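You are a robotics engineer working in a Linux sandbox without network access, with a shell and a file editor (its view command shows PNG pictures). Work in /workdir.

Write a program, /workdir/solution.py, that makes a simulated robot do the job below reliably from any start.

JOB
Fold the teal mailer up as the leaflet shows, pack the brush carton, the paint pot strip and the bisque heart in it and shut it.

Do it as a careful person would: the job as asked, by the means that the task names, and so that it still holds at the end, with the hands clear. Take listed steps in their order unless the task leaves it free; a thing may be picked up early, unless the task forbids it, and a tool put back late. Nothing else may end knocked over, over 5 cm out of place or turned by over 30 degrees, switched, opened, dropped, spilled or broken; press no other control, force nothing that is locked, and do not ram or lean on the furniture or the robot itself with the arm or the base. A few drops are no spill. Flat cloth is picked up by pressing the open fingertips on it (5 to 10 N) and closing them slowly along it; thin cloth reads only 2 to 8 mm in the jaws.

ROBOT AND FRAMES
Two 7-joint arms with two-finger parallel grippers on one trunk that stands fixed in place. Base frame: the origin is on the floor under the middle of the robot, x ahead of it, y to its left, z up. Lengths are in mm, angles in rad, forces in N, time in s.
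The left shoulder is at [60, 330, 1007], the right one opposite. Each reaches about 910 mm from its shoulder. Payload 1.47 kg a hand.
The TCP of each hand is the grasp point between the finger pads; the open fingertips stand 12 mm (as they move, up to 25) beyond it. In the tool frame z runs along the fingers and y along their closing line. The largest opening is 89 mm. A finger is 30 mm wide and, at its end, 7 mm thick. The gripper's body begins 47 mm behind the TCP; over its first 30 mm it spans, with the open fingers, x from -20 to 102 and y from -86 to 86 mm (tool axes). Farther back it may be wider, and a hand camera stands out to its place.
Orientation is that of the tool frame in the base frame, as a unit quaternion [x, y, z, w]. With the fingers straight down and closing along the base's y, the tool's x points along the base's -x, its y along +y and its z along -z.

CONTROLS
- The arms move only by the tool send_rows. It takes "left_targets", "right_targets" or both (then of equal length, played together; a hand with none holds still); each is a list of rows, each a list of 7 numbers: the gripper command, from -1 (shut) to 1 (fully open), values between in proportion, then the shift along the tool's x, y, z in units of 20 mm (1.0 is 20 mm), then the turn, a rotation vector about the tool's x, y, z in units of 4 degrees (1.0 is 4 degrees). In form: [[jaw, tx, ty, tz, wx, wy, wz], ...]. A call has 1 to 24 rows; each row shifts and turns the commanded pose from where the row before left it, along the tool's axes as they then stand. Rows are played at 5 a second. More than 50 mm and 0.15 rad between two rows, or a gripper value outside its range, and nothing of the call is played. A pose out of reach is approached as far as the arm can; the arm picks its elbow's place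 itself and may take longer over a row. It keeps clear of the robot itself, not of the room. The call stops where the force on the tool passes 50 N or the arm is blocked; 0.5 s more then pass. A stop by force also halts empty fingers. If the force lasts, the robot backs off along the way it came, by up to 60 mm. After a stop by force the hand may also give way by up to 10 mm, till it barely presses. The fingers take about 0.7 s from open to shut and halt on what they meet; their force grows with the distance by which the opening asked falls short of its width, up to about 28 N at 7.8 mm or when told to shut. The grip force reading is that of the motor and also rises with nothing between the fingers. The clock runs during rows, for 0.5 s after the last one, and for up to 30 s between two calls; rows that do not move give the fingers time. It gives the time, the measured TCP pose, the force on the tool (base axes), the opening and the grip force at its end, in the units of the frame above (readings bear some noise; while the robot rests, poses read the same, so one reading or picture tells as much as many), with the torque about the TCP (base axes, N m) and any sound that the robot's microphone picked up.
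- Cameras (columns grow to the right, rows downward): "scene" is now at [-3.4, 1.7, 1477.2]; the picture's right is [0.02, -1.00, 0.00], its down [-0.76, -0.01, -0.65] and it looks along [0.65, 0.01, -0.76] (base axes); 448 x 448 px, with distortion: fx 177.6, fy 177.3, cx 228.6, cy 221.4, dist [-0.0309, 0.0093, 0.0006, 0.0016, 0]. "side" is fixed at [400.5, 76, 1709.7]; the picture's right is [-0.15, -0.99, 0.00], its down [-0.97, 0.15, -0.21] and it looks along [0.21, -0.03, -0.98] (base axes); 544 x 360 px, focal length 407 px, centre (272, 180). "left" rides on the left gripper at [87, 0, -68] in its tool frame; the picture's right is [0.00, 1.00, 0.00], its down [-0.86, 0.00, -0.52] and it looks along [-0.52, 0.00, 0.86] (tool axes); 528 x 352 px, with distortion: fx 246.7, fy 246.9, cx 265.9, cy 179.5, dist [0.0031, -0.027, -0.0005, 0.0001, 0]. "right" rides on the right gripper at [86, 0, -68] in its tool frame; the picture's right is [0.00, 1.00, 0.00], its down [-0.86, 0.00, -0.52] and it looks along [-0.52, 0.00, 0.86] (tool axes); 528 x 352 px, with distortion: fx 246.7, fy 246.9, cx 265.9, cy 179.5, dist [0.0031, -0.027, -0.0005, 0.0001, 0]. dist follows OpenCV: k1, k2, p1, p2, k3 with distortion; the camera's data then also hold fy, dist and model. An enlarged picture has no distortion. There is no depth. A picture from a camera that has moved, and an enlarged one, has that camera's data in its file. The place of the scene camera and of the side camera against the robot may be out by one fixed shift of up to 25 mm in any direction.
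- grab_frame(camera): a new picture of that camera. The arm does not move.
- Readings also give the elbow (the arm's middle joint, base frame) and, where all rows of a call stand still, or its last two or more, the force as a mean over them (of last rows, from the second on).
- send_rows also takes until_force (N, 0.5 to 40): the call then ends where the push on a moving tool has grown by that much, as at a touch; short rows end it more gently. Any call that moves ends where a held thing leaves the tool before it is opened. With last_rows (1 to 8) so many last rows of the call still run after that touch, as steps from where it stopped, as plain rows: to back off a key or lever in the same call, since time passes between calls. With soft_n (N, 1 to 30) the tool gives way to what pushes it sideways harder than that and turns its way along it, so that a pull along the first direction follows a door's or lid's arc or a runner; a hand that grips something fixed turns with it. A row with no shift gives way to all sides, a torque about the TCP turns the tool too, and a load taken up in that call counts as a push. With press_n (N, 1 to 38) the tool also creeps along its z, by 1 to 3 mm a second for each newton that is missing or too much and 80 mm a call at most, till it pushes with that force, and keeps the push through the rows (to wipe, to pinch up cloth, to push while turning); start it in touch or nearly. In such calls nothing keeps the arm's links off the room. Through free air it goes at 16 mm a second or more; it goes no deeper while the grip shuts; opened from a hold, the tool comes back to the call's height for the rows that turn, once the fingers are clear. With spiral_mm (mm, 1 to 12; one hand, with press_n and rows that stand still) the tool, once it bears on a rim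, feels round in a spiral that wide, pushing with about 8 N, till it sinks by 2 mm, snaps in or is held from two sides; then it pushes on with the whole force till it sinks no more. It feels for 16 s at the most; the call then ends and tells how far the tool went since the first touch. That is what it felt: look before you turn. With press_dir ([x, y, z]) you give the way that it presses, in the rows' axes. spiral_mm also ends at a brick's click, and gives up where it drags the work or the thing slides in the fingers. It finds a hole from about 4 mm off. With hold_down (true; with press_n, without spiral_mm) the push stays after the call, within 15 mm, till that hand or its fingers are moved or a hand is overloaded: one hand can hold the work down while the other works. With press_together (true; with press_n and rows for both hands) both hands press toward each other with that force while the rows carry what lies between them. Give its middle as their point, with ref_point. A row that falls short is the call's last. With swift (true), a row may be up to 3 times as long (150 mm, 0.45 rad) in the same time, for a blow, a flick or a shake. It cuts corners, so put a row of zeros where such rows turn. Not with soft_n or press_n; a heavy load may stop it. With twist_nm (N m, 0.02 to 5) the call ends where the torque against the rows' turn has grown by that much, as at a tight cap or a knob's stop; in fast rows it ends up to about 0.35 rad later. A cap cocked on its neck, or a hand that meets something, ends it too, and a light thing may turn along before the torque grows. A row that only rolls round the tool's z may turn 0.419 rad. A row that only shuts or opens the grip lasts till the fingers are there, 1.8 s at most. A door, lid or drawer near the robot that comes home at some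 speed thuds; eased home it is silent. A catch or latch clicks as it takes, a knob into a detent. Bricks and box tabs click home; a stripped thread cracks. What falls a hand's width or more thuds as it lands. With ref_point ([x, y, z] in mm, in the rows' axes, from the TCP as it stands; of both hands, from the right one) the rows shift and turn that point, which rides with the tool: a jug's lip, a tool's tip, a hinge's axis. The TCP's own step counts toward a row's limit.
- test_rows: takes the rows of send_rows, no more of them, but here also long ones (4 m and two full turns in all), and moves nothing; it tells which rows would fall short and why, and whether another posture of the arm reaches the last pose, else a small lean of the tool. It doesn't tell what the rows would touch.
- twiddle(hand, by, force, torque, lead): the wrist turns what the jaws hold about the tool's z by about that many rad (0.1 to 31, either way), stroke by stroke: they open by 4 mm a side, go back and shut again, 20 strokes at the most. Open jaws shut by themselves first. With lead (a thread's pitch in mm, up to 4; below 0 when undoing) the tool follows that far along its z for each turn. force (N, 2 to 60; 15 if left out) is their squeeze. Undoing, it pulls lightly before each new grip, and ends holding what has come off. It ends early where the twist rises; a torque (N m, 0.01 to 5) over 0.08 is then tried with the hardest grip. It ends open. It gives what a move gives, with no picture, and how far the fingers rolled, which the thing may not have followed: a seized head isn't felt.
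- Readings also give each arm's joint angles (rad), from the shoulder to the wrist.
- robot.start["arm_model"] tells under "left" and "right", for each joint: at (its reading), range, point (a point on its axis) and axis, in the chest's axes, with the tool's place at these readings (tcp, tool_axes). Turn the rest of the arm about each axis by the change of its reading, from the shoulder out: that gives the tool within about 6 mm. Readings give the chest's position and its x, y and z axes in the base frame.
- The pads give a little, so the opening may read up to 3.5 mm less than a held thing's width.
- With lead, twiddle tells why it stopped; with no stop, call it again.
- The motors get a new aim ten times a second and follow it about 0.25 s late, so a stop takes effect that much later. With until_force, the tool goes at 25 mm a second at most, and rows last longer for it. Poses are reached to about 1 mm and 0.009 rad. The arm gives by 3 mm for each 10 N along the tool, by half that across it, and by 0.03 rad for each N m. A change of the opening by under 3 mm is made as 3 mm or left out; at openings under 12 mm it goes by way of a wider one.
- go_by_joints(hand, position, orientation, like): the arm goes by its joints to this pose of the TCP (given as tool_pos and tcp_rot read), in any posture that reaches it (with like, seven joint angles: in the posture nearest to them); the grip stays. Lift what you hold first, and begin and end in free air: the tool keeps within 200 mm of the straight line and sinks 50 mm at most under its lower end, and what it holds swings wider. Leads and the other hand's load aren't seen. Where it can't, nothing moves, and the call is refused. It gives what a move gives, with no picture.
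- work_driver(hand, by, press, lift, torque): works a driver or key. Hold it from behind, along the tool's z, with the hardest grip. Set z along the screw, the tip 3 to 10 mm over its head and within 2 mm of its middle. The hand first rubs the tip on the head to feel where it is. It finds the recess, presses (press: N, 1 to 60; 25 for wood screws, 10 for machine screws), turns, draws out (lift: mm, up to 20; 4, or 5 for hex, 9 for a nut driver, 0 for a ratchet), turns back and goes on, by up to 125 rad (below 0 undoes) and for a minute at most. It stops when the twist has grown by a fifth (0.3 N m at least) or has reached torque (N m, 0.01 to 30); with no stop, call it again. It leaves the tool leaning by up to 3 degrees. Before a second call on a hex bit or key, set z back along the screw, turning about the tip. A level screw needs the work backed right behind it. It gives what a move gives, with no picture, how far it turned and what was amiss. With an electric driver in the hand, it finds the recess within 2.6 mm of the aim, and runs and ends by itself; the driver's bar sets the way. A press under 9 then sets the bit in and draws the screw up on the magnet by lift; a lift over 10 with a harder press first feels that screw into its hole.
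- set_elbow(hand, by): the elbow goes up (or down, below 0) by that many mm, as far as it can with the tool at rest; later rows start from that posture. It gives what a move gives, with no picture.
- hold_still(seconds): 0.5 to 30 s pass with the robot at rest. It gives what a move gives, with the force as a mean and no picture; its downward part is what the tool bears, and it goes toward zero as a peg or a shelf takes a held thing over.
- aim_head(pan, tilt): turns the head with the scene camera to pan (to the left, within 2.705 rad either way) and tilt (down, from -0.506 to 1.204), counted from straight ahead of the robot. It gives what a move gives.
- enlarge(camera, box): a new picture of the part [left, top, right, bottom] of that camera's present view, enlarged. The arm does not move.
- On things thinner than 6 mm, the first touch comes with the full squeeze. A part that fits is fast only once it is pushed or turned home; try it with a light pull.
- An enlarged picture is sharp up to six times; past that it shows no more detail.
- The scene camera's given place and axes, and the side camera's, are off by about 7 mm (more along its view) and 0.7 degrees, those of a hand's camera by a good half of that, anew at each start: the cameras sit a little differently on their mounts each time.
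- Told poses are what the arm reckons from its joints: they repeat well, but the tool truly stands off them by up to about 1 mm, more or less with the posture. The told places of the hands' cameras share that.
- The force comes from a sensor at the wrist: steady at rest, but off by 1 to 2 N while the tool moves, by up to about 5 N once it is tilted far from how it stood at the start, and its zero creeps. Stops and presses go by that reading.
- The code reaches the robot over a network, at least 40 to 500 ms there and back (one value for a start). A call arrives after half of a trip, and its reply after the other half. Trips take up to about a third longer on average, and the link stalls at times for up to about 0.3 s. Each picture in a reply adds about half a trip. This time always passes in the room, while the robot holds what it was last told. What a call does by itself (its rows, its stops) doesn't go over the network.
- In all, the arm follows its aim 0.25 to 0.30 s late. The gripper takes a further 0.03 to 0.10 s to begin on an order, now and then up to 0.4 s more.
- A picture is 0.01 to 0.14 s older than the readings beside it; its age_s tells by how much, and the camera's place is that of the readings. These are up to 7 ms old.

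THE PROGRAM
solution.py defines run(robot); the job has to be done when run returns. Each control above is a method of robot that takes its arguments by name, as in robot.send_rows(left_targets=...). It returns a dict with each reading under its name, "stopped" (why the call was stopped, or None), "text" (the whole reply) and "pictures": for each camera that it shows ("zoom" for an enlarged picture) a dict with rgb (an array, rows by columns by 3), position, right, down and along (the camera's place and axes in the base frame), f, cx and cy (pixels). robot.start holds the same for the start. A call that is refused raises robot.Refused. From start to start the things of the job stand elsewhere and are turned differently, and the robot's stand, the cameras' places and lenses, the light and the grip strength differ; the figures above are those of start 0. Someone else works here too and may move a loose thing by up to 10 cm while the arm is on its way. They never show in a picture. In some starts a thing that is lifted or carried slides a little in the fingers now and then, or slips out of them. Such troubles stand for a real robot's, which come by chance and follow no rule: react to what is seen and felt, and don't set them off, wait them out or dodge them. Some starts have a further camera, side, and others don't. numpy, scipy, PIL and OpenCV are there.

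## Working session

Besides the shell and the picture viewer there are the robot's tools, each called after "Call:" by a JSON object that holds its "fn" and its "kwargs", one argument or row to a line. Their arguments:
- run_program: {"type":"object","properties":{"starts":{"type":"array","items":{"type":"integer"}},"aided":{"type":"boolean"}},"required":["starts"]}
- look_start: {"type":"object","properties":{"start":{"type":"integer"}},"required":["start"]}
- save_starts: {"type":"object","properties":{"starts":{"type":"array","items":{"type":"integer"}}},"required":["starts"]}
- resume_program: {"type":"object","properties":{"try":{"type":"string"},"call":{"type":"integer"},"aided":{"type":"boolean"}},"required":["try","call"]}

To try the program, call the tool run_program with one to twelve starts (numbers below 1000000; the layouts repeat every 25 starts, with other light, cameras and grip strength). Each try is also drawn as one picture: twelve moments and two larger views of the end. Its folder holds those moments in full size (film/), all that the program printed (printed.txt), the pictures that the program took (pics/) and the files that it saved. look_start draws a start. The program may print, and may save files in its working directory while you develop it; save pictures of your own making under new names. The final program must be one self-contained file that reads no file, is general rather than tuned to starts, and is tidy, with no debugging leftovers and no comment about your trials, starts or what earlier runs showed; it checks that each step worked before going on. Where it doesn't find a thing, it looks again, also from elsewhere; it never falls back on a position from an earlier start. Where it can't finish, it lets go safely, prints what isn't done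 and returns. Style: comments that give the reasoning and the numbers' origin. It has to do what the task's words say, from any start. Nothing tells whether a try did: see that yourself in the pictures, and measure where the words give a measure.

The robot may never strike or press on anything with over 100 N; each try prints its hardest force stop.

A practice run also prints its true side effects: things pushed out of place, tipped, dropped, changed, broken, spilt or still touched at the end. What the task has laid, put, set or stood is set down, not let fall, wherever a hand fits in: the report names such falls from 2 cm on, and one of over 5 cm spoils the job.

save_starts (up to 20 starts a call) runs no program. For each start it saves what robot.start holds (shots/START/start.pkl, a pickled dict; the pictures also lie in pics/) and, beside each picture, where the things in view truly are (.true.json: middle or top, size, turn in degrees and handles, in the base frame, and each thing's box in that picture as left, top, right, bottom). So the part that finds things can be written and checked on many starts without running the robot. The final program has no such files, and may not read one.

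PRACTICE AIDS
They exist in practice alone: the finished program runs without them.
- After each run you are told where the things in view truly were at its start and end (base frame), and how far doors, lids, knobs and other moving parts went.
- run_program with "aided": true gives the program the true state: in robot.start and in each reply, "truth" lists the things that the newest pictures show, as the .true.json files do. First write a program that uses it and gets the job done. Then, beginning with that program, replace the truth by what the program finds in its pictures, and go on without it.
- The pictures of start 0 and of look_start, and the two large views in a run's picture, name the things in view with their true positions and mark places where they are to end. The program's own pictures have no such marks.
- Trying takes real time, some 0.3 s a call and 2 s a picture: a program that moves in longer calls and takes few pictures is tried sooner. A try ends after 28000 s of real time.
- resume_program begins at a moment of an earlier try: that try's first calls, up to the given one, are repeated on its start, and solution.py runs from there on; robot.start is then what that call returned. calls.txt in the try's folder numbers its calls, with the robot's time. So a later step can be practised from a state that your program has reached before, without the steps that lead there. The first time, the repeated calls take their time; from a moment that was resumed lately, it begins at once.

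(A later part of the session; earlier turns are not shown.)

```bash
cd /workdir && cat steps.py lib1.py
```

```text
def cage(B,edge,yt=None):
    B.aid(); o0,y0=B.o.copy(),B.yaw
    B.move(left=(106.5,114,120,450,0,0,0),right=(106.5,-114,120,-90,0,0,0),turn=8); B.elbow('left',0); B.elbow('right',0)
    B.move(left=(_,_,8),right=(_,_,8))
    for h in('left','right'):
        B.H(h,_,_,-4,until_force=2,step=2); B.say('touch',h[0])
    zl,zr=B.at('left')[2],B.at('right')[2]
    o1=np.array([edge+60,o0[1] if yt is None else yt,750.])
    n=int(max(abs(y0)/5,np.linalg.norm(o1-o0)/15))+1
    W={'left':[],'right':[]}
    for k in np.arange(1,n+1)/n:
        for h,g,sp,z in(('left',1,450,zl),('right',-1,-90,zr)):
            p=rz(-y0)@(k*(o1-o0))+rz(-k*y0)@[106.5,114*g,z+0.3]
            W[h].append((*p,sp-k*y0))
    B.move(**W,step=3,turn=1.2); B.say('dragged')
    B.move(left=(_,_,60),right=(_,_,60)); B.aid(); B.say('up'); print(B.o,B.yaw)
def hold(B,h,q,n=28):
    B.H(h,*q[:2],q[2]+12,*q[3:]); B.H(h,_,_,q[2]-12,until_force=15,step=3); B.press(h,n); B.say('hold',h[0])
def angle(B,h,g):
    P=TIPPTS[:4]@orient(*B.at(h)[3:6]).T+B.meas(h); x=g*P[:,0]-45.5; z=P[:,2]-1.5
    return np.degrees(np.arctan2(z,x)+np.arcsin(1.5/np.hypot(x,z))).max()
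def over(B,h,g,goal,w):
    a=goal
    for i in range(4):
        B.H(h,*wall(a,*w,g=g),step=3,c=1); B.snap(h); got=angle(B,h,g); B.say(f'cmd {a:.0f} got {got:.0f}',h[0])
        if got>goal-1.5: break
        a+=goal-got
def back1(B):
    B.move(left=(152,170,70,270,0,45,0),right=(-107,-25,40,180,0,0,0),turn=8); B.elbow('left',50); B.elbow('right',25)
    B.R(_,_,6,c=1); B.R(_,_,-8,step=2,c=1); B.L(152,150,24,270,0,72,c=1); q0=(152,60,24,270,0,72); B.L(*q0,c=1); B.say('under')
    B.R(_,_,8,step=3,c=1); B.say('rest')
    way=[wall(a,107,60,*w) for a,w in((35,(248,6,83)),(45,(240,10,83)),(57,(228,14,81)),(70,(217,18,77)),(90,(205,20,72)),(105,(200,20,67)),(120,(200,18,60)),(140,(200,14,50)))]
    B.L(*way[0],step=8,turn=4,c=1); B.say('raised')
    B.R((_,_,45),(-18,-10,55,180,-58,-18)); hold(B,'right',(-18,-10,22))
    B.L(*way[1:],step=12,c=1); B.snap('left'); B.say('B1')
    B.L(*way[-2:0:-1],step=20,c=1); B.exp(B=66,lw=3)
    B.L((_,170),(135,170,70,360,10,35),(118,140,42,360,22,33),(110,40,42),turn=8); B.snap('left'); B.say('free'); B.aid()
def back2(B,goal=152):
    B.L(*[wall(*w) for w in[(70,50,38,360,22,33),(95,48,35,360,20,30),(115,46,30,360,12,25),(135,46,25,360,5,20)]],step=8,c=1); B.snap('left'); B.say('B135')
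    B.L(*wall(160,46,25,360,0,20),step=4,c=1); B.still(5); B.snap('left'); B.say('over')
    B.L(*[wall(a,46,30,360,l,25) for a,l in((135,5),(115,12),(95,20),(75,23))],step=10,c=1); B.exp(B=88)
    B.L((95,70,70,360,15,30),(110,200,90)); let(B,'right'); B.R(-60,-20,70,180,-30,-10); B.snap('left'); B.say('free'); B.aid()
def let(B,h):
    B.H(h,_,_,B.at(h)[2]+22,c=1,step=12); B.sync(h)
def front1(B):
    B.move(left=(60,220,100,270,0,35),right=(-90,-70,120,180,-10,0),turn=8); B.elbow('left',55); B.elbow('right',20)
    B.move(left=[(-5,190,100,180,-5,35),(-5,45,50)],right=[(-120,-70,120,0,-10,0),(-125,-30,50,0,-42,-10)],turn=8); hold(B,'left',(-5,45,12))
    B.R((-123,-30,-30),(-98,-30,-30))
    w=(-30,0,-44,-10)
    B.R(*[wall(a,r,*w,g=-1) for a,r in[(-8,51),(10,50),(30,48),(50,44),(75,39),(100,38)]],step=8,c=1); B.snap('right'); B.say('F1'); print(B.last['right_joint angles'])
    B.R(*[wall(a,r,*w,g=-1) for a,r in((75,39),(50,42),(30,44))],step=15,c=1); B.exp(F=52); let(B,'left'); B.snap('right'); B.say('free'); B.aid()
def front2(B,goal=152):
    hold(B,'left',(22,58,12,180,-12,45)); w=(-20,0,-44,-10)
    B.R(*[wall(a,r,*w,g=-1) for a,r in((45,42),(70,39),(95,38),(115,38),(135,39))],step=8,c=1); B.snap('right'); B.say('F135')
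    B.R(*wall(154,39,*w,g=-1),step=4,c=1); B.still(5); B.snap('right'); B.say('over')
    B.R(*[wall(a,38,*w,g=-1) for a in(135,115,95,75)],step=10,c=1); B.exp(F=88)
    B.R(-100,-40,90,0,-30,-10); let(B,'left'); B.L(0,130,100,180,-5,35); B.snap('right'); B.say('free'); B.aid()
HS={1:'left',-1:'right'}
def sp(s,a): return a if s>0 else 360-a
def grab(B,s):
    h=HS[s]; w=(sp(s,450),0,27*s)
    B.H(h,-49,55*s,115,*w,36,turn=8); B.elbow(h,25 if s>0 else -5); B.H(h,-47,28*s,17); B.H(h,*[_]*6,0,step=10,c=1); B.snap(h); B.say(f'grab w{B.last[h+"_grip_width"]}',h[0])
def carry(B,s,x,y,yaw):
    h=HS[s]; q=B.at(h); q[0]=-45.5; B.o=np.array([x,y,750.]); B.yaw=yaw
    B.H(h,*q,step=12,turn=4,c=1); B.snap(h); B.say('carried',h[0])
def drop(B,s):
    h=HS[s]; B.H(h,*[_]*6,30,c=1); B.H(h,_,60*s,115); B.H(h,-45,170*s,130,sp(s,340),0,30*s,0,turn=8)
def ear(B,s,g,over):
    h=HS[s]; w=(sp(s,270),0,68*s)
    def P(e,r,d=0):
        t=np.radians(e); n=np.array([g*np.cos(t),s*np.sin(t),0])
        return touch(np.array([g*(46.5+d-r*np.sin(t)),s*(80+r*np.cos(t)),21])+1.5*n,n,*w)
    B.H(h,(-72,135*s,21),(-72,109*s,21))
    def Q(e,x):
        a,b=np.array(P(e,0)),np.array(P(e,1)); return tuple(a+(b-a)*(x-a[0])/(b[0]-a[0]))
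    way=[P(45,32),Q(65,18),Q(78,14),Q(80,21),Q(90,24),Q(105,26),Q(125,27),Q(145,27.5),P(165,32,over/2),P(172,36,over)] if g>0 else [P(45,30),P(65,29),P(90,23),P(112,22),P(145,32,over/2),P(172,36,over)]
    B.H(h,(55*g,109*s),*way[:1],step=8,c=1); B.snap(h); B.say('e45')
    if g>0: B.H(h,*way[1:4],step=8,c=1); B.snap(h); B.say('e82')
    B.H(h,*way[4 if g>0 else 1:],step=8,c=1); B.still(1.5); B.snap(h); B.say('e')
    B.H(h,*way[-2:0:-1],c=1,step=15); B.exp(**{h[0]+'fb'[g>0]+'e':90}); B.H(h,_,135*s); B.snap(h); B.say('free',h[0])
def bear(B,s):
    h=HS[s]; w=(sp(s,270),0,68*s)
    def J(i,o,y): return ((i+o)/2,y*s,21,*w,o-i)
    def go(*q,step=8):
        for k in range(3):
            if not B.H(h,*q,step=step,c=1)['stopped']: break
    B.H(h,(0,140*s,24,*w,0),(80,134*s,21),(85,109*s,21))
    go((55,109*s),(32,111*s)); B.snap(h); B.say('e45')
    go((18,102*s),(14,94*s),(21,93.5*s)); B.snap(h); B.say('e80')
    go(J(22,59,92),J(26,59,86),J(29,58,76)); B.snap(h); B.say('e115')
    go(J(32,51,68)); go(J(34,49,54)); B.snap(h); B.say('e160')
    go(J(44,44,54),step=20); B.snap(h); B.say(f'pinch w{B.last[h+"_grip_width"]}'); B.exp(**{h[0]+'be':95})
    go(J(33,49,54),step=20); go(J(30,49,70),J(26,49.5,92),step=12); B.H(h,(_,134*s),(_,_,_,_,_,_,0)); B.snap(h); B.say('free',h[0])
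def ears(B,s,x,y,yb,yf):
    h=HS[s]; carry(B,-s,x,y,yf)
    B.H(h,-20,170*s,110,sp(s,270),0,40*s,0,turn=8); B.elbow(h,50 if s>0 else 30); B.H(h,-40,145*s,40,_,_,68*s,turn=8)
    ear(B,s,-1,0)
    if yb!=yf: carry(B,-s,x,y,yb)
    bear(B,s)
    B.H(h,(0,140*s,30),(-20,190*s,100,_,_,45*s))
def nudge(B,s):
    h=HS[s]; B.exp(B=72)
    B.H(h,(0,150*s,40,sp(s,270),0,68*s,0),(88,150*s,24),(88,64*s)); B.H(h,52.5,step=8,c=1); B.snap(h); B.say('nudged',h[0]); B.exp(B=87); B.H(h,75,step=12,c=1)
    B.H(h,(_,150*s),(0,190*s,100,_,_,45*s)); B.snap(h); B.say('back')
def side(B,s,X=-8):
    h=HS[s]; o=HS[-s]; q=tuple(B.at(o)[:6])
    def P(a,r,l):
        t=np.radians(a); n=np.array([0,s*np.sin(t),-np.cos(t)])
        return touch(np.array([X,s*(83.2+r*np.cos(t)),1.5+r*np.sin(t)])+1.5*n,n,180,0,l*s)
    B.H(h,-20,190*s,100,sp(s,270),0,45*s,0,turn=8); B.elbow(h,55 if s>0 else 35)
    B.H(h,(X,215*s,90,180,0,45*s,0),(X,225*s,30,180,0,52*s),turn=8)
    B.H(o,*swing(q,(0,-83.2*s,0),(s,0,0),14),step=5,turn=3,c=1); B.snap(h); B.say('rolled')
    B.H(h,X,176*s,18,c=1,step=15)
    B.move(**{o:q,h:P(25,100,52)},step=5,turn=2,c=1); B.snap(h); B.say('o25')
    B.H(h,P(45,98,54),P(60,96,55),P(75,95,55),P(88,94,55),step=8,c=1); B.snap(h); B.say('o88')
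    def J(I,O,w=None):
        d=np.subtract(O,I); c=np.add(O,I)/2
        return (X,c[0]*s,c[1],180,0,s*np.degrees(np.arctan2(-d[1],d[0])),np.hypot(*d) if w is None else w)
    for I,O in(((88,92),(117,51)),((66,91),(93,50)),((53,78),(85.5,46)),((45,60),(85,42)),((47,43),(85,36)),((54,28),(85,28)),((56,19),(85.5,19)),((67,19),(85,19))):
        for k in range(3):
            if not B.H(h,*J(I,O),step=5,turn=4,c=1)['stopped']: break
    B.H(h,_,80*s,_,_,_,_,0,step=30,c=1); B.snap(h); B.say(f'shut w{B.last[h+"_grip_width"]}',h[0])
    B.exp(**{h[0]+k:90 for k in'oti'}); y=abs(B.meas(h)[1])-4.6
    B.H(h,(_,s*(y+15),_,_,_,_,24),step=4,c=1); B.H(h,_,_,9,step=2,c=1); B.snap(h); B.say('wiped')
    B.H(h,_,s*(y+5),c=1,step=5); B.H(h,_,_,78)
    B.H(h,0,79*s,68,_,_,_,0)
    for n in(6,10): B.H(h,_,_,45,until_force=n,step=2,c=1); B.snap(h); B.say('press',h[0])
    B.H(h,-10,_,110); B.snap(h); B.say('free')
def walls(B,edge,yc):
    x=edge+110; yl=max(85,yc+40); yr=max(85,yc+80)
    grab(B,-1); ears(B,1,x,yl,10,10); drop(B,-1); B.snap('right'); B.aid()
    grab(B,1); ears(B,-1,x,yr,-28,-20); side(B,-1); B.R(-30,-170,130,_,0,-25); drop(B,1); B.snap('left'); B.aid()
    grab(B,-1); carry(B,-1,x,yl,10); side(B,1)
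class Lid:
    def __init__(L,b,lid):
        L.h=np.array([45.5+57.4*np.cos(np.radians(b)),0,1.5+57.4*np.sin(np.radians(b))]); L.t=90-b-lid
    def __call__(L,q):
        """q: tip state against an upright lid whose middle plane is x=0, with z from the flat blank's X"""
        p=swing((q[0],q[1],q[2]-102.9,*q[3:6]),np.zeros(3),(0,1,0),L.t)
        return (*(np.array(p[:3])+L.h),*p[3:],q[6] if len(q)>6 else 0)
U=140
def clamp(B,L,s):
    h=HS[s]; w=(sp(s,270),0,68*s)
    B.H(h,L((-5,175*s,U+90,sp(s,270),0,50*s,60)),L((-5,140*s,U+25,*w,60)),turn=8); B.H(h,L((-2,50*s,U,*w,60)))
    B.H(h,L((0,50*s,U,*w,0)),step=12,c=1); B.snap(h); B.say(f'clamp w{B.last[h+"_grip_width"]}',h[0])
def unclamp(B,L,s,w=50):
    h=HS[s]; B.H(h,*[_]*6,w,c=1); B.H(h,L((0,140*s,U+25,sp(s,270),0,68*s,w)),c=1,step=20)
def wing(B,L,s):
    h=HS[s]; w=(sp(s,270),0,68*s)
    def P(e,r):
        t=np.radians(e); n=np.array([np.cos(t),s*np.sin(t),0])
        return L(touch(np.array([-r*np.sin(t),s*(72+r*np.cos(t)),U])+1.5*n,n,*w))
    def J(i,o,y): return L((-(i+o)/2,y*s,U,*w,i-o))
    B.H(h,L((30,145*s,U+12,*w)),L((30,101*s,U+8,*w)),turn=8)
    B.H(h,L((0,101*s,U+8,*w)),P(45,24),step=8,c=1); B.snap(h); B.say('w45')
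    B.H(h,P(70,25),P(88,26),step=8,c=1); B.H(h,J(26,-8,80),step=8,c=1); B.snap(h); B.say('w90')
    for q in(J(23,-6,64),J(14,-5,52)):
        for k in range(3):
            if not B.H(h,*q,step=6,c=1)['stopped']: break
    B.H(h,*J(1.5,1.5,50),step=20,c=1); B.snap(h); B.say(f'w w{B.last[h+"_grip_width"]}'); B.exp(**{h[0]+'w':172})
def flap(B,L,s,goal):
    h=HS[s]; w=(sp(s,450),-L.t-5,15*s)
    def P(e,r):
        t=np.radians(e); n=np.array([np.cos(t),0,np.sin(t)])
        return L(touch(np.array([-r*np.sin(t),10*s,190.3+r*np.cos(t)])+1.5*n,n,*w))
    B.H(h,L((0,170*s,260,sp(s,330),-L.t,30*s)),L((42,10*s,280,*w)),L((42,10*s,220,*w)),turn=8)
    way=[P(e,r) for e,r in((45,26),(70,30),(90,32),(110,32),(130,32)) if e<goal-5]+[P(goal,32)]
    B.H(h,L((5,10*s,220,*w)),way[0],step=8,c=1); B.snap(h); B.say('t45')
    B.H(h,*way[1:],step=8,c=1); B.snap(h); B.say('t')
    B.H(h,*way[-2::-1],step=15,c=1); B.exp(T=0.56*goal); B.H(h,L((-10,10*s,270,*w))); B.snap(h); B.say('free')
def flaps(B,goal):
    B.zoom('scene',(30,0,80),130); B.note(); B.aid(); L=Lid(B.A.get('B',88),B.A.get('LID',0)); print('lid',B.A)
    if B.A.get('B',88)<85: raise SystemExit
    clamp(B,L,1); B.R(L((10,-190,U+80,90,0,-50)),turn=8); B.elbow('right',35); wing(B,L,-1); unclamp(B,L,1); wing(B,L,1); unclamp(B,L,1,60); B.exp(lw=90)
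    flap(B,L,1,goal); B.L(L((-40,170,280,450,-L.t,20))); B.zoom('scene',(30,0,80),130); B.say('flaps')
def crease(B):
    q=(1.5*-1,-50,U,90,0,-68,0)
    B.R(*[Lid(*a)(q) for a in((90,-4),(90,10),(90,25),(90,40))],step=8,turn=4,c=1); B.snap('right'); B.say('lid40','r')
    B.R(*[Lid(*a)(q) for a in((90,30),(89,22))],step=10,c=1); unclamp(B,Lid(89,22),-1,30); B.exp(rw=90,B=89,LID=22); B.R(-10,-200,170); B.zoom('scene',(30,0,80),130); B.say('free','r'); B.aid()
def release(B):
    L=Lid(89,-4); w=(90,0,-68,58); B.R(*L((-25,-50,U,*w)),c=1,step=20); B.R(*L((-22,-135,U+30,*w)),c=1,step=20); B.exp(rw=100); B.R(-10,-200,170); B.zoom('scene',(30,0,80),130); B.say('free','r'); B.aid()
def shut(B,b=89.5):
    H=np.array([45.5+57.4*np.cos(np.radians(b)),1.5+57.4*np.sin(np.radians(b))])
    def d(a): t=np.radians(a); return np.array([-np.cos(t),np.sin(t)]),np.array([np.sin(t),np.cos(t)])
    def O(phi,r=70): u,n=d(phi); return H+r*u+1.5*n
    def I(phi,f,r): u,n=d(phi-f); return H+87.4*d(phi)[0]+r*u+1.5*n
    def V(o,i): c=(o+i)/2; e=o-i; return (c[0],0,c[1],450,np.degrees(np.arctan2(-e[1],e[0])),0,np.hypot(*e))
    def W(o,l,w): return V(o,o+w*d(l)[0])
    def rep(t): B.snap('right'); B.say(t)
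    def go(*q):
        for k in range(3):
            if not B.L(*q,step=5,turn=4,c=1)['stopped']: break
    q=(0,-93.5,66,-90,0,-13)
    B.elbow('left',55); B.move(left=[(-60,150,200,450,0,10,0),(-80,25,120,450,-5,5,0)],right=[(0,-150,130,-90,0,-20,0),(0,-105,100,-90,0,-13)],turn=8); hold(B,'right',q,25)
    B.L((-76,25,48),(-70,25,35,450,-8,0)); B.L(-52,until_force=2,step=1.5,c=1); rep('front'); x=B.meas('left')[0]+13.5+47; print('dx',x); B.o=B.o+rz(B.yaw)@[x,0,0]
    B.L((-75,),(-60,5,225),(H[0]-30,0,220,450,0,0,85))
    B.L(*W(O(95)+[9,0],0,85)); B.snap('left'); B.say('over')
    go(W(O(90),2,85),W(O(72),14,85),W(O(55),27,85)); rep('55')
    for phi,f,r,ro in((55,45,35,70),(55,70,35,70),(53,92,35,68),(49,110,35,64),(43,121,35,60),(32,123,34,52),(23,114,23,46)): go(V(O(phi,ro),I(phi,f,r))); rep(f'{phi},{f}')
    go(W(O(22,46),0,62)); rep('22'); go(W(O(14,56),10,62),W(O(5),14,62)); rep('5')
    go(W(O(-3),14,62)); rep('press'); B.exp(LID=90,T=90); B.still(4); rep('dwell')
    B.L(_,_,120,step=8,c=1); rep('off'); let(B,'right'); B.R(_,-130,130); B.still(10); B.L(0,200,150); B.zoom('scene',(0,0,50),110); B.say('free')
def item(B,h,name,turn,lean,w,goal):
    keep=B.o,B.yaw
    t={t['name']:t for t in B.r.grab_frame(camera='side')['truth']+B.r.grab_frame(camera='scene')['truth']+B.r.grab_frame(camera=h)['truth']}[name] if hasattr(B,'cams') and B.cams else dict(zip(('centre','yaw'),{'b':((738,-177),134),'p':((717,236),-71),'i':((645,-281),4)}[name[0] if name[1]!='i' else 'i']))
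    p=np.array([*t['centre'][:2],750.]); s=t['yaw']+turn; l=lean*az(s)[:2]
    def G(z,w): return tuple(B.box(np.array([p[0],p[1],750+z,s,*l,w])))
    B.H(h,G(110,w),turn=8); B.snap(h); B.H(h,G(30,w)); B.snap(h); B.H(h,G(5+lean/5,w),step=8); B.H(h,G(5+lean/5,0)[:6]+(w-20 if w>80 else 35,),step=30); B.say(f'picked w{B.last[h+"_grip_width"]} f{B.last[h+"_gripper_force"]}',h[0])
    wh=B.last[h+'_grip_width']; z0=B.meas(h)[2]; dz=z0-B.at(h)[2]
    B.H(h,_,_,85-dz); B.H(h,(_,(270 if h=='left' else -270),_,270 if h=='left' else 90),(-30,_,_,180,-lean,0),(goal[0],goal[1]),turn=8); B.snap(h); B.say(f'over w{B.last[h+"_grip_width"]}',h[0])
    B.H(h,_,_,goal[2]+z0+8-dz,step=12,c=1); B.say('above',h[0]); B.H(h,_,_,goal[2]+z0-4-dz,until_force=4,step=2,c=1); B.say('down '+str(B.last['stopped']),h[0])
    B.H(h,*[_]*6,min(88.8,wh+8),step=30,c=1); B.H(h,_,_,90,step=12,c=1); B.snap(h); B.H(h,-10,(190 if h=='left' else -190),110)
def pack(B):
    item(B,'left','paint pot strip',450,0,88.8,(-23,0,3))
    item(B,'right','brush carton',-90,0,88.8,(10,0,3))
    item(B,'right','bisque heart',90,0,70,(-6,0,19))
    B.zoom('scene',(0,0,30),110); B.say('packed')
def dwelltest(B):
    B.aid(); W=lambda a,l:wall(a,46,25,360,l,25)
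    for a,t in((135,0),(135,3),(135,10),(135,30),(150,1),(150,10),(150,30)):
        B.L(W(115,12),W(135,5),W(a,3),step=8,c=1); B.snap('left'); B.say(f'at {a}','l')
        if t: B.still(t); B.snap('left'); B.say(f'after {t}','l')
        B.L(W(135,5),W(115,12),W(95,20),W(78,23),W(64,28),step=10,c=1); B.snap('left'); B.say('  released',''); B.still(5); B.snap('left'); B.say('  +5s','')
    B.still(30); B.snap('left'); B.say('  +30s','')
import numpy as np, pickle
from scipy.spatial.transform import Rotation as Rot
def unit(v): v=np.asarray(v,float); return v/np.linalg.norm(v)
def rz(d): return Rot.from_euler('z',d,degrees=True).as_matrix()
def az(d): return np.array([np.cos(np.radians(d)),np.sin(np.radians(d)),0])
def orient(spin,lx,ly):
    """spin: azimuth of the camera side; (lx,ly): lean of the body in degrees toward +x,+y"""
    x=az(spin); z=np.array([0,0,-1.]); R=np.column_stack([x,np.cross(z,x),z])
    return Rot.from_rotvec(np.radians([-ly,lx,0])).as_matrix()@R
def params(R,near):
    up=-R[:,2]; a=np.degrees(np.arccos(np.clip(up[2],-1,1))); n=np.hypot(up[0],up[1])
    lx,ly=(up[:2]/n*a) if n>1e-9 else (0,0)
    x=Rot.from_rotvec(np.radians([ly,-lx,0])).as_matrix()@R[:,0]
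    s=np.degrees(np.arctan2(x[1],x[0])); s+=360*np.round((near-s)/360)
    return np.array([s,lx,ly])
def tiplen(w):
    a=np.arcsin(np.clip((w/2-8.9)/55,-1,1)); return 55*np.cos(a)-29.8
SH={'front wall':'F','back wall':'B','lid':'LID','tuck flap':'T','left front ear':'lfe','right front ear':'rfe','left back ear':'lbe','right back ear':'rbe','left outer wall':'lo','right outer wall':'ro','left wall top':'lt','right wall top':'rt','left inner wall':'li','right inner wall':'ri','left lid wing':'lw','right lid wing':'rw'}
def truth(r):
    th={t['name']:t for t in r.get('truth',[])}
    m=th.get('teal mailer')
    s='' if m is None else f"M{[int(v) for v in m['centre']]} {m['yaw']+90:.0f} t{m['tilt']} "
    return s+' '.join(f"{v}={th['teal mailer '+k]['now']:.0f}" for k,v in SH.items() if 'teal mailer '+k in th and abs(th['teal mailer '+k]['now'])>0.4)
ARM0={'left': {'at': [0.68871, -0.26215, -0.24906, 2.11342, -0.06685, 1.28264, -2.67454], 'range': [[-3.05433, 3.05433], [-2.02458, 2.05949], [-3.05433, 3.05433], [-0.05236, 3.15905], [-3.05433, 3.05433], [-1.65806, 3.10669], [-3.05433, 3.05433]], 'point': [[60.0, 330.0, 0.0], [60.0, 330.0, 0.0], [1.4, 378.2, 283.0], [47.5, 357.0, 296.2], [362.8, 204.0, 273.2], [362.8, 204.0, 273.2], [430.7, 169.8, 176.2]], 'axis': [[0.0, 0.0, -1.0], [0.6355, 0.7721, 0.0], [0.2001, -0.1647, -0.9658], [0.4321, 0.8996, -0.0639], [-0.8564, 0.4315, 0.2837], [0.45, 0.893, 0.0001], [-0.0005, 0.0001, 1.0]], 'tcp': [430.8, 169.7, 26.4], 'tool_axes': [[-1.0, -0.0004, -0.0005], [-0.0004, 1.0, -0.0001], [0.0005, -0.0001, -1.0]]}, 'right': {'at': [1.43536, -0.44209, -0.87057, 2.13017, -0.344, 1.32296, -2.4398], 'range': [[-3.05433, 3.05433], [-2.02458, 2.05949], [-3.05433, 3.05433], [-0.05236, 3.15905], [-3.05433, 3.05433], [-1.65806, 3.10669], [-3.05433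, 3.05433]], 'point': [[60.0, -330.0, 0.0], [60.0, -330.0, 0.0], [43.1, -454.2, 264.8], [87.0, -429.3, 279.3], [370.9, -223.1, 265.8], [370.9, -223.1, 265.8], [428.8, -174.0, 168.7]], 'axis': [[0.0, 0.0, 1.0], [-0.9908, 0.1351, 0.0], [-0.0578, -0.4239, 0.9038], [-0.5452, 0.7718, 0.3272], [0.7395, 0.6266, -0.2459], [-0.6464, 0.763, 0.0003], [-0.0006, -0.0002, -1.0]], 'tcp': [428.7, -174.0, 18.9], 'tool_axes': [[-1.0, -0.0011, 0.0006], [-0.0011, 1.0, -0.0002], [-0.0006, -0.0002, -1.0]]}}
def fk(m,j):
    R=np.eye(3); t=np.zeros(3); pts=[];axs=[]
    for p,a,d in zip(np.array(m['point']),np.array(m['axis']),np.array(j)-m['at']):
        pts.append(R@p+t); axs.append(R@a)
        Q=Rot.from_rotvec(a*d).as_matrix(); t=R@(p-Q@p)+t; R=R@Q
    return R@m['tcp']+t,R@np.array(m['tool_axes']).T,np.array(pts),np.array(axs)
def track(m,j,p,R):
    for _i in range(8):
        t,Q,pts,ax=fk(m,j); e=np.r_[(p-t)/1000,Rot.from_matrix(R@Q.T).as_rotvec()]; J=np.vstack([np.cross(ax,t-pts).T/1000,ax.T])
        if np.abs(e).max()<1e-4: break
        d=J.T@np.linalg.solve(J@J.T+1e-5*np.eye(6),e); j=j+d*min(1,0.3/np.abs(d).max())
    return j,J
def swivel(m,j):
    pts=fk(m,j)[2]; u=unit(pts[5]-pts[0]); side=unit(np.cross([0,0,1],u)); e=pts[3]-pts[0]
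    return np.degrees(np.arctan2(e@side,e@np.cross(u,side)))*np.sign(pts[0][1])
class Bot:
    """state per hand: [x,y,z of fingertip, spin,lx,ly, opening] in the base frame"""
    def __init__(s,robot):
        s.r=robot; s.last=robot.start; s.q={}
        for h,sg in(('left',1),('right',-1)):
            j7=s.last[h+'_joint angles'][6]
            w=s.last[h+'_grip_width']
            s.q[h]=np.array([0,0,0,180+sg*np.degrees(j7+2.6),0,0,w if w>2 else 0]); s.sync(h)
        s.o=np.array([0,0,750.]); s.yaw=0; s.edge=430; s.A={}; s.log=[]
        s.cams={k:v for k,v in robot.start.get('pictures',{}).items() if k in('scene','side')}
    def sync(s,h):
        R=Rot.from_quat(s.last[h+'_tcp_rot']).as_matrix(); q=s.q[h]
        q[:3]=np.array(s.last[h+'_tool_pos'])+R[:,2]*tiplen(q[6]); q[3:6]=params(R,q[3])
    def aid(s):
        if not any(t['name']=='teal mailer' for t in s.last.get('truth',[])): s.last={**s.last,'truth':s.r.grab_frame(camera='side')['truth']}
        m={t['name']:t for t in s.last['truth']}['teal mailer']; s.o=np.array([*m['centre'][:2],750.]); s.yaw=m['yaw']+90
    def base(s,b):
        R=rz(s.yaw); return np.array([*(s.o+R@b[:3]),b[3]+s.yaw,*(R[:2,:2]@b[4:6]),b[6]])
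    def box(s,q):
        R=rz(-s.yaw); return np.array([*(R@(q[:3]-s.o)),q[3]-s.yaw,*(R[:2,:2]@q[4:6]),q[6]])
    def at(s,h): return s.box(s.q[h])
    def full(s,prev,w):
        b=prev.copy()
        for i,v in enumerate(w):
            if v is not None: b[i]=v
        return b
    def tcp(s,q):
        R=orient(*q[3:6]); return q[:3]-R[:,2]*tiplen(q[6]),R
    def exp(s,**a): pass
    def check(s,seq,c,kw): pass
    def move(s,left=None,right=None,step=35,turn=7,c=0,**kw):
        """each: list of waypoints (x,y,z,spin,lx,ly,w) in the box frame; None keeps"""
        ways={h:w for h,w in(('left',left),('right',right)) if w is not None}
        ways={h:(w if isinstance(w,list) else [w]) for h,w in ways.items()}
        N=max(map(len,ways.values())); seq={h:[s.q[h].copy()] for h in ways}
        for i in range(N):
            tg={h:s.base(s.full(s.box(seq[h][-1]),w[i] if i<len(w) else ())) for h,w in ways.items()}
            n=1
            for h in ways:
                a,b=seq[h][-1],tg[h]; d=b-a
                n=max(n,np.linalg.norm(d[:3])/step,(abs(d[3])+np.linalg.norm(d[4:6]))/turn,abs(d[6])/max(step,3))
            n=int(np.ceil(n-1e-6))
            for h in ways:
                a=seq[h][-1]; seq[h]+=[a+(tg[h]-a)*(k+1)/n for k in range(n)]
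        for h in ways:
            for q in seq[h]:
                p,R=s.tcp(q); k=59+27*np.sin(np.pi/2*q[6]/89)
                P=np.array([(x,y,z) for x,a,z in((102,17,-53),(130,17,-80),(130,17,-126),(8,k,-54),(-8,k,-54),(37,56,-90),(-37,56,-90),(26,54,-58),(-26,54,-58)) for y in(-a,a)])@R.T+p
                if ((P[:,2]<753)&(P[:,0]>s.edge-3)).any(): print('GUARD',h,s.box(q).round()); raise SystemExit
        s.check(seq,c,kw)
        rows={}
        for h in ways:
            P=[s.tcp(q) for q in seq[h]]
            rows[h]=[[float(v) for v in(np.clip(q[6]/44.4-1,-1,1),*(R0.T@(p1-p0)/20),*(np.degrees(Rot.from_matrix(R0.T@R1).as_rotvec())/4))] for (p0,R0),(p1,R1),q in zip(P,P[1:],seq[h][1:])]
        n=len(next(iter(rows.values())))
        for i in range(0,n,24):
            s.last=s.r.send_rows(**{h+'_targets':r[i:i+24] for h,r in rows.items()},**kw)
            for h in ways: s.q[h]=seq[h][min(i+24,n)].copy(); s.log.append((h,s.last.get('time'),list(s.last[h+'_joint angles'])))
            if s.last['stopped']:
                if 'as was asked' not in s.last['stopped']: print('STOP',s.last['stopped'][:200])
                for h in ways: s.sync(h)
                return s.last
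        for h in ways:
            e=np.linalg.norm(s.tcp(s.q[h])[0]-s.last[h+'_tool_pos'])
            if e>1.5 and np.linalg.norm(s.last[h+'_force'])<2 and 'press_n' not in kw: s.sync(h)
            if e>7: print('SHORT',h,round(e,1),s.last[h+'_joint angles'],s.last[h+'_elbow'],[l for l in s.last['text'].split('\n') if ':' not in l or 'short' in l])
            if e>25: raise SystemExit
        return s.last
    def L(s,*w,**kw): return s.move(left=list(w) if isinstance(w[0],tuple) else [w],**kw)
    def R(s,*w,**kw): return s.move(right=list(w) if isinstance(w[0],tuple) else [w],**kw)
    def H(s,h,*w,**kw): return s.move(**{h:list(w) if isinstance(w[0],tuple) else [w]},**kw)
    def press(s,h,n,d=(0,0,-1),rows=5):
        R=orient(*s.q[h][3:6]); j=float(np.clip(s.q[h][6]/44.4-1,-1,1))
        s.last=s.r.send_rows(**{h+'_targets':[[j,0,0,0,0,0,0]]*rows},press_n=n,press_dir=[float(v) for v in R.T@rz(s.yaw)@np.array(d,float)],hold_down=True); s.sync(h)
    def elbow(s,h,goal):
        m=ARM0[h]; j=np.array(s.last[h+'_joint angles']); p,R=fk(m,j)[:2]; way=[j]; a0=swivel(m,j)
        if abs(a0-goal)<8: return
        for i in range(300):
            a=swivel(m,j)
            if abs(a-goal)<2: break
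            n=np.linalg.svd(track(m,j,p,R)[1])[2][-1]*0.04
            j=track(m,j+n*np.sign((swivel(m,j+n*0.1)-a)*(goal-a)),p,R)[0]
            if np.abs(j-way[-1]).max()>0.6: way.append(j)
        if np.abs(j-way[-1]).max()>0.1: way.append(j)
        P,Q=s.tcp(s.q[h])
        for j in way[1:]: s.last=s.r.go_by_joints(hand=h,position=P.tolist(),orientation=Rot.from_matrix(Q).as_quat().tolist(),like=j.tolist())
        s.log.append((h,s.last.get('time'),list(s.last[h+'_joint angles'])))
        s.say(f"elbow {a0:.0f}>{swivel(m,s.last[h+'_joint angles']):.0f} in {len(way)-1}",h[0])
    def still(s,t=0.5): s.last=s.r.hold_still(seconds=t)
    def meas(s,h):
        r=s.last; R=Rot.from_quat(r[h+'_tcp_rot']).as_matrix()
        return rz(-s.yaw)@(np.array(r[h+'_tool_pos'])+R[:,2]*tiplen(r[h+'_grip_width'])-s.o)
    def force(s,h): return rz(-s.yaw)@np.array(s.last.get(h+'_mean force',s.last[h+'_force']))
    def say(s,tag,hs='lr'):
        r=s.last; out=['%.0f'%r.get('time',0),tag]
        for h in('left','right'):
            if h[0] in hs: out.append(f"{h[0]}({' '.join('%.1f'%v for v in s.meas(h))}) F({' '.join('%.1f'%v for v in s.force(h))})")
        snd=[l for l in r['text'].split('\n') if 'sound' in l or 'heard' in l or 'click' in l]
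        print(*out,truth(r),*snd); s.note()
    def note(s): s.A.update({SH[t['name'][12:]]:t['now'] for t in s.last.get('truth',[]) if t['name'][12:] in SH})
    def zoom(s,cam='scene',p=(0,0,20),half=150):
        if cam not in s.cams: s.cams[cam]=s.r.grab_frame(camera=cam)['pictures'][cam]
        z=s.cams[cam]
        d=s.o+rz(s.yaw)@np.array(p,float)-z['position']; k=z['f']/(d@z['along'])
        u=z['cx']+k*(d@z['right']); v=z['cy']+k*(d@z['down']); w=half*k
        r=s.r.enlarge(camera=cam,box=[int(u-w),int(v-w),int(u+w),int(v+w)]); s.last={**s.last,'truth':r.get('truth',[])}; return r
    def snap(s,cam):
        r=s.r.grab_frame(camera=cam); s.last={**s.last,'truth':r.get('truth',[])}; return r['pictures'][cam]
_=None
TIPPTS=np.array([(x,y,0) for x in(-15,15) for y in(-7,7)]+[(x,y,-10) for x in(-10,10) for y in(-15,15)],float)
def touch(p,n,spin,lx,ly):
    """tip state such that the shut fingertip touches the plane through p (normal n toward the finger)"""
    n=unit(n); P=TIPPTS@orient(spin,lx,ly).T
    return (*(np.array(p,float)-n*(P@n).min()),spin,lx,ly)
def wall(a,r,y,spin,lx,ly,g=1):
    t=np.radians(a); n=np.array([g*np.sin(t),0,-np.cos(t)])
    return touch(np.array([g*(45.5+r*np.cos(t)),y,1.5+r*np.sin(t)])+1.5*n,n,spin,lx,ly)
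def swing(q,pt,axis,a,b=None):
    """state q carried about a hinge by a degrees, the hand itself turning by b"""
    f=lambda d:Rot.from_rotvec(np.radians(d)*np.array(axis,float)).as_matrix()
    return (*(np.array(pt)+f(a)@(np.array(q[:3])-pt)),*params(f(a if b is None else b)@orient(*q[3:6]),q[3]))
```

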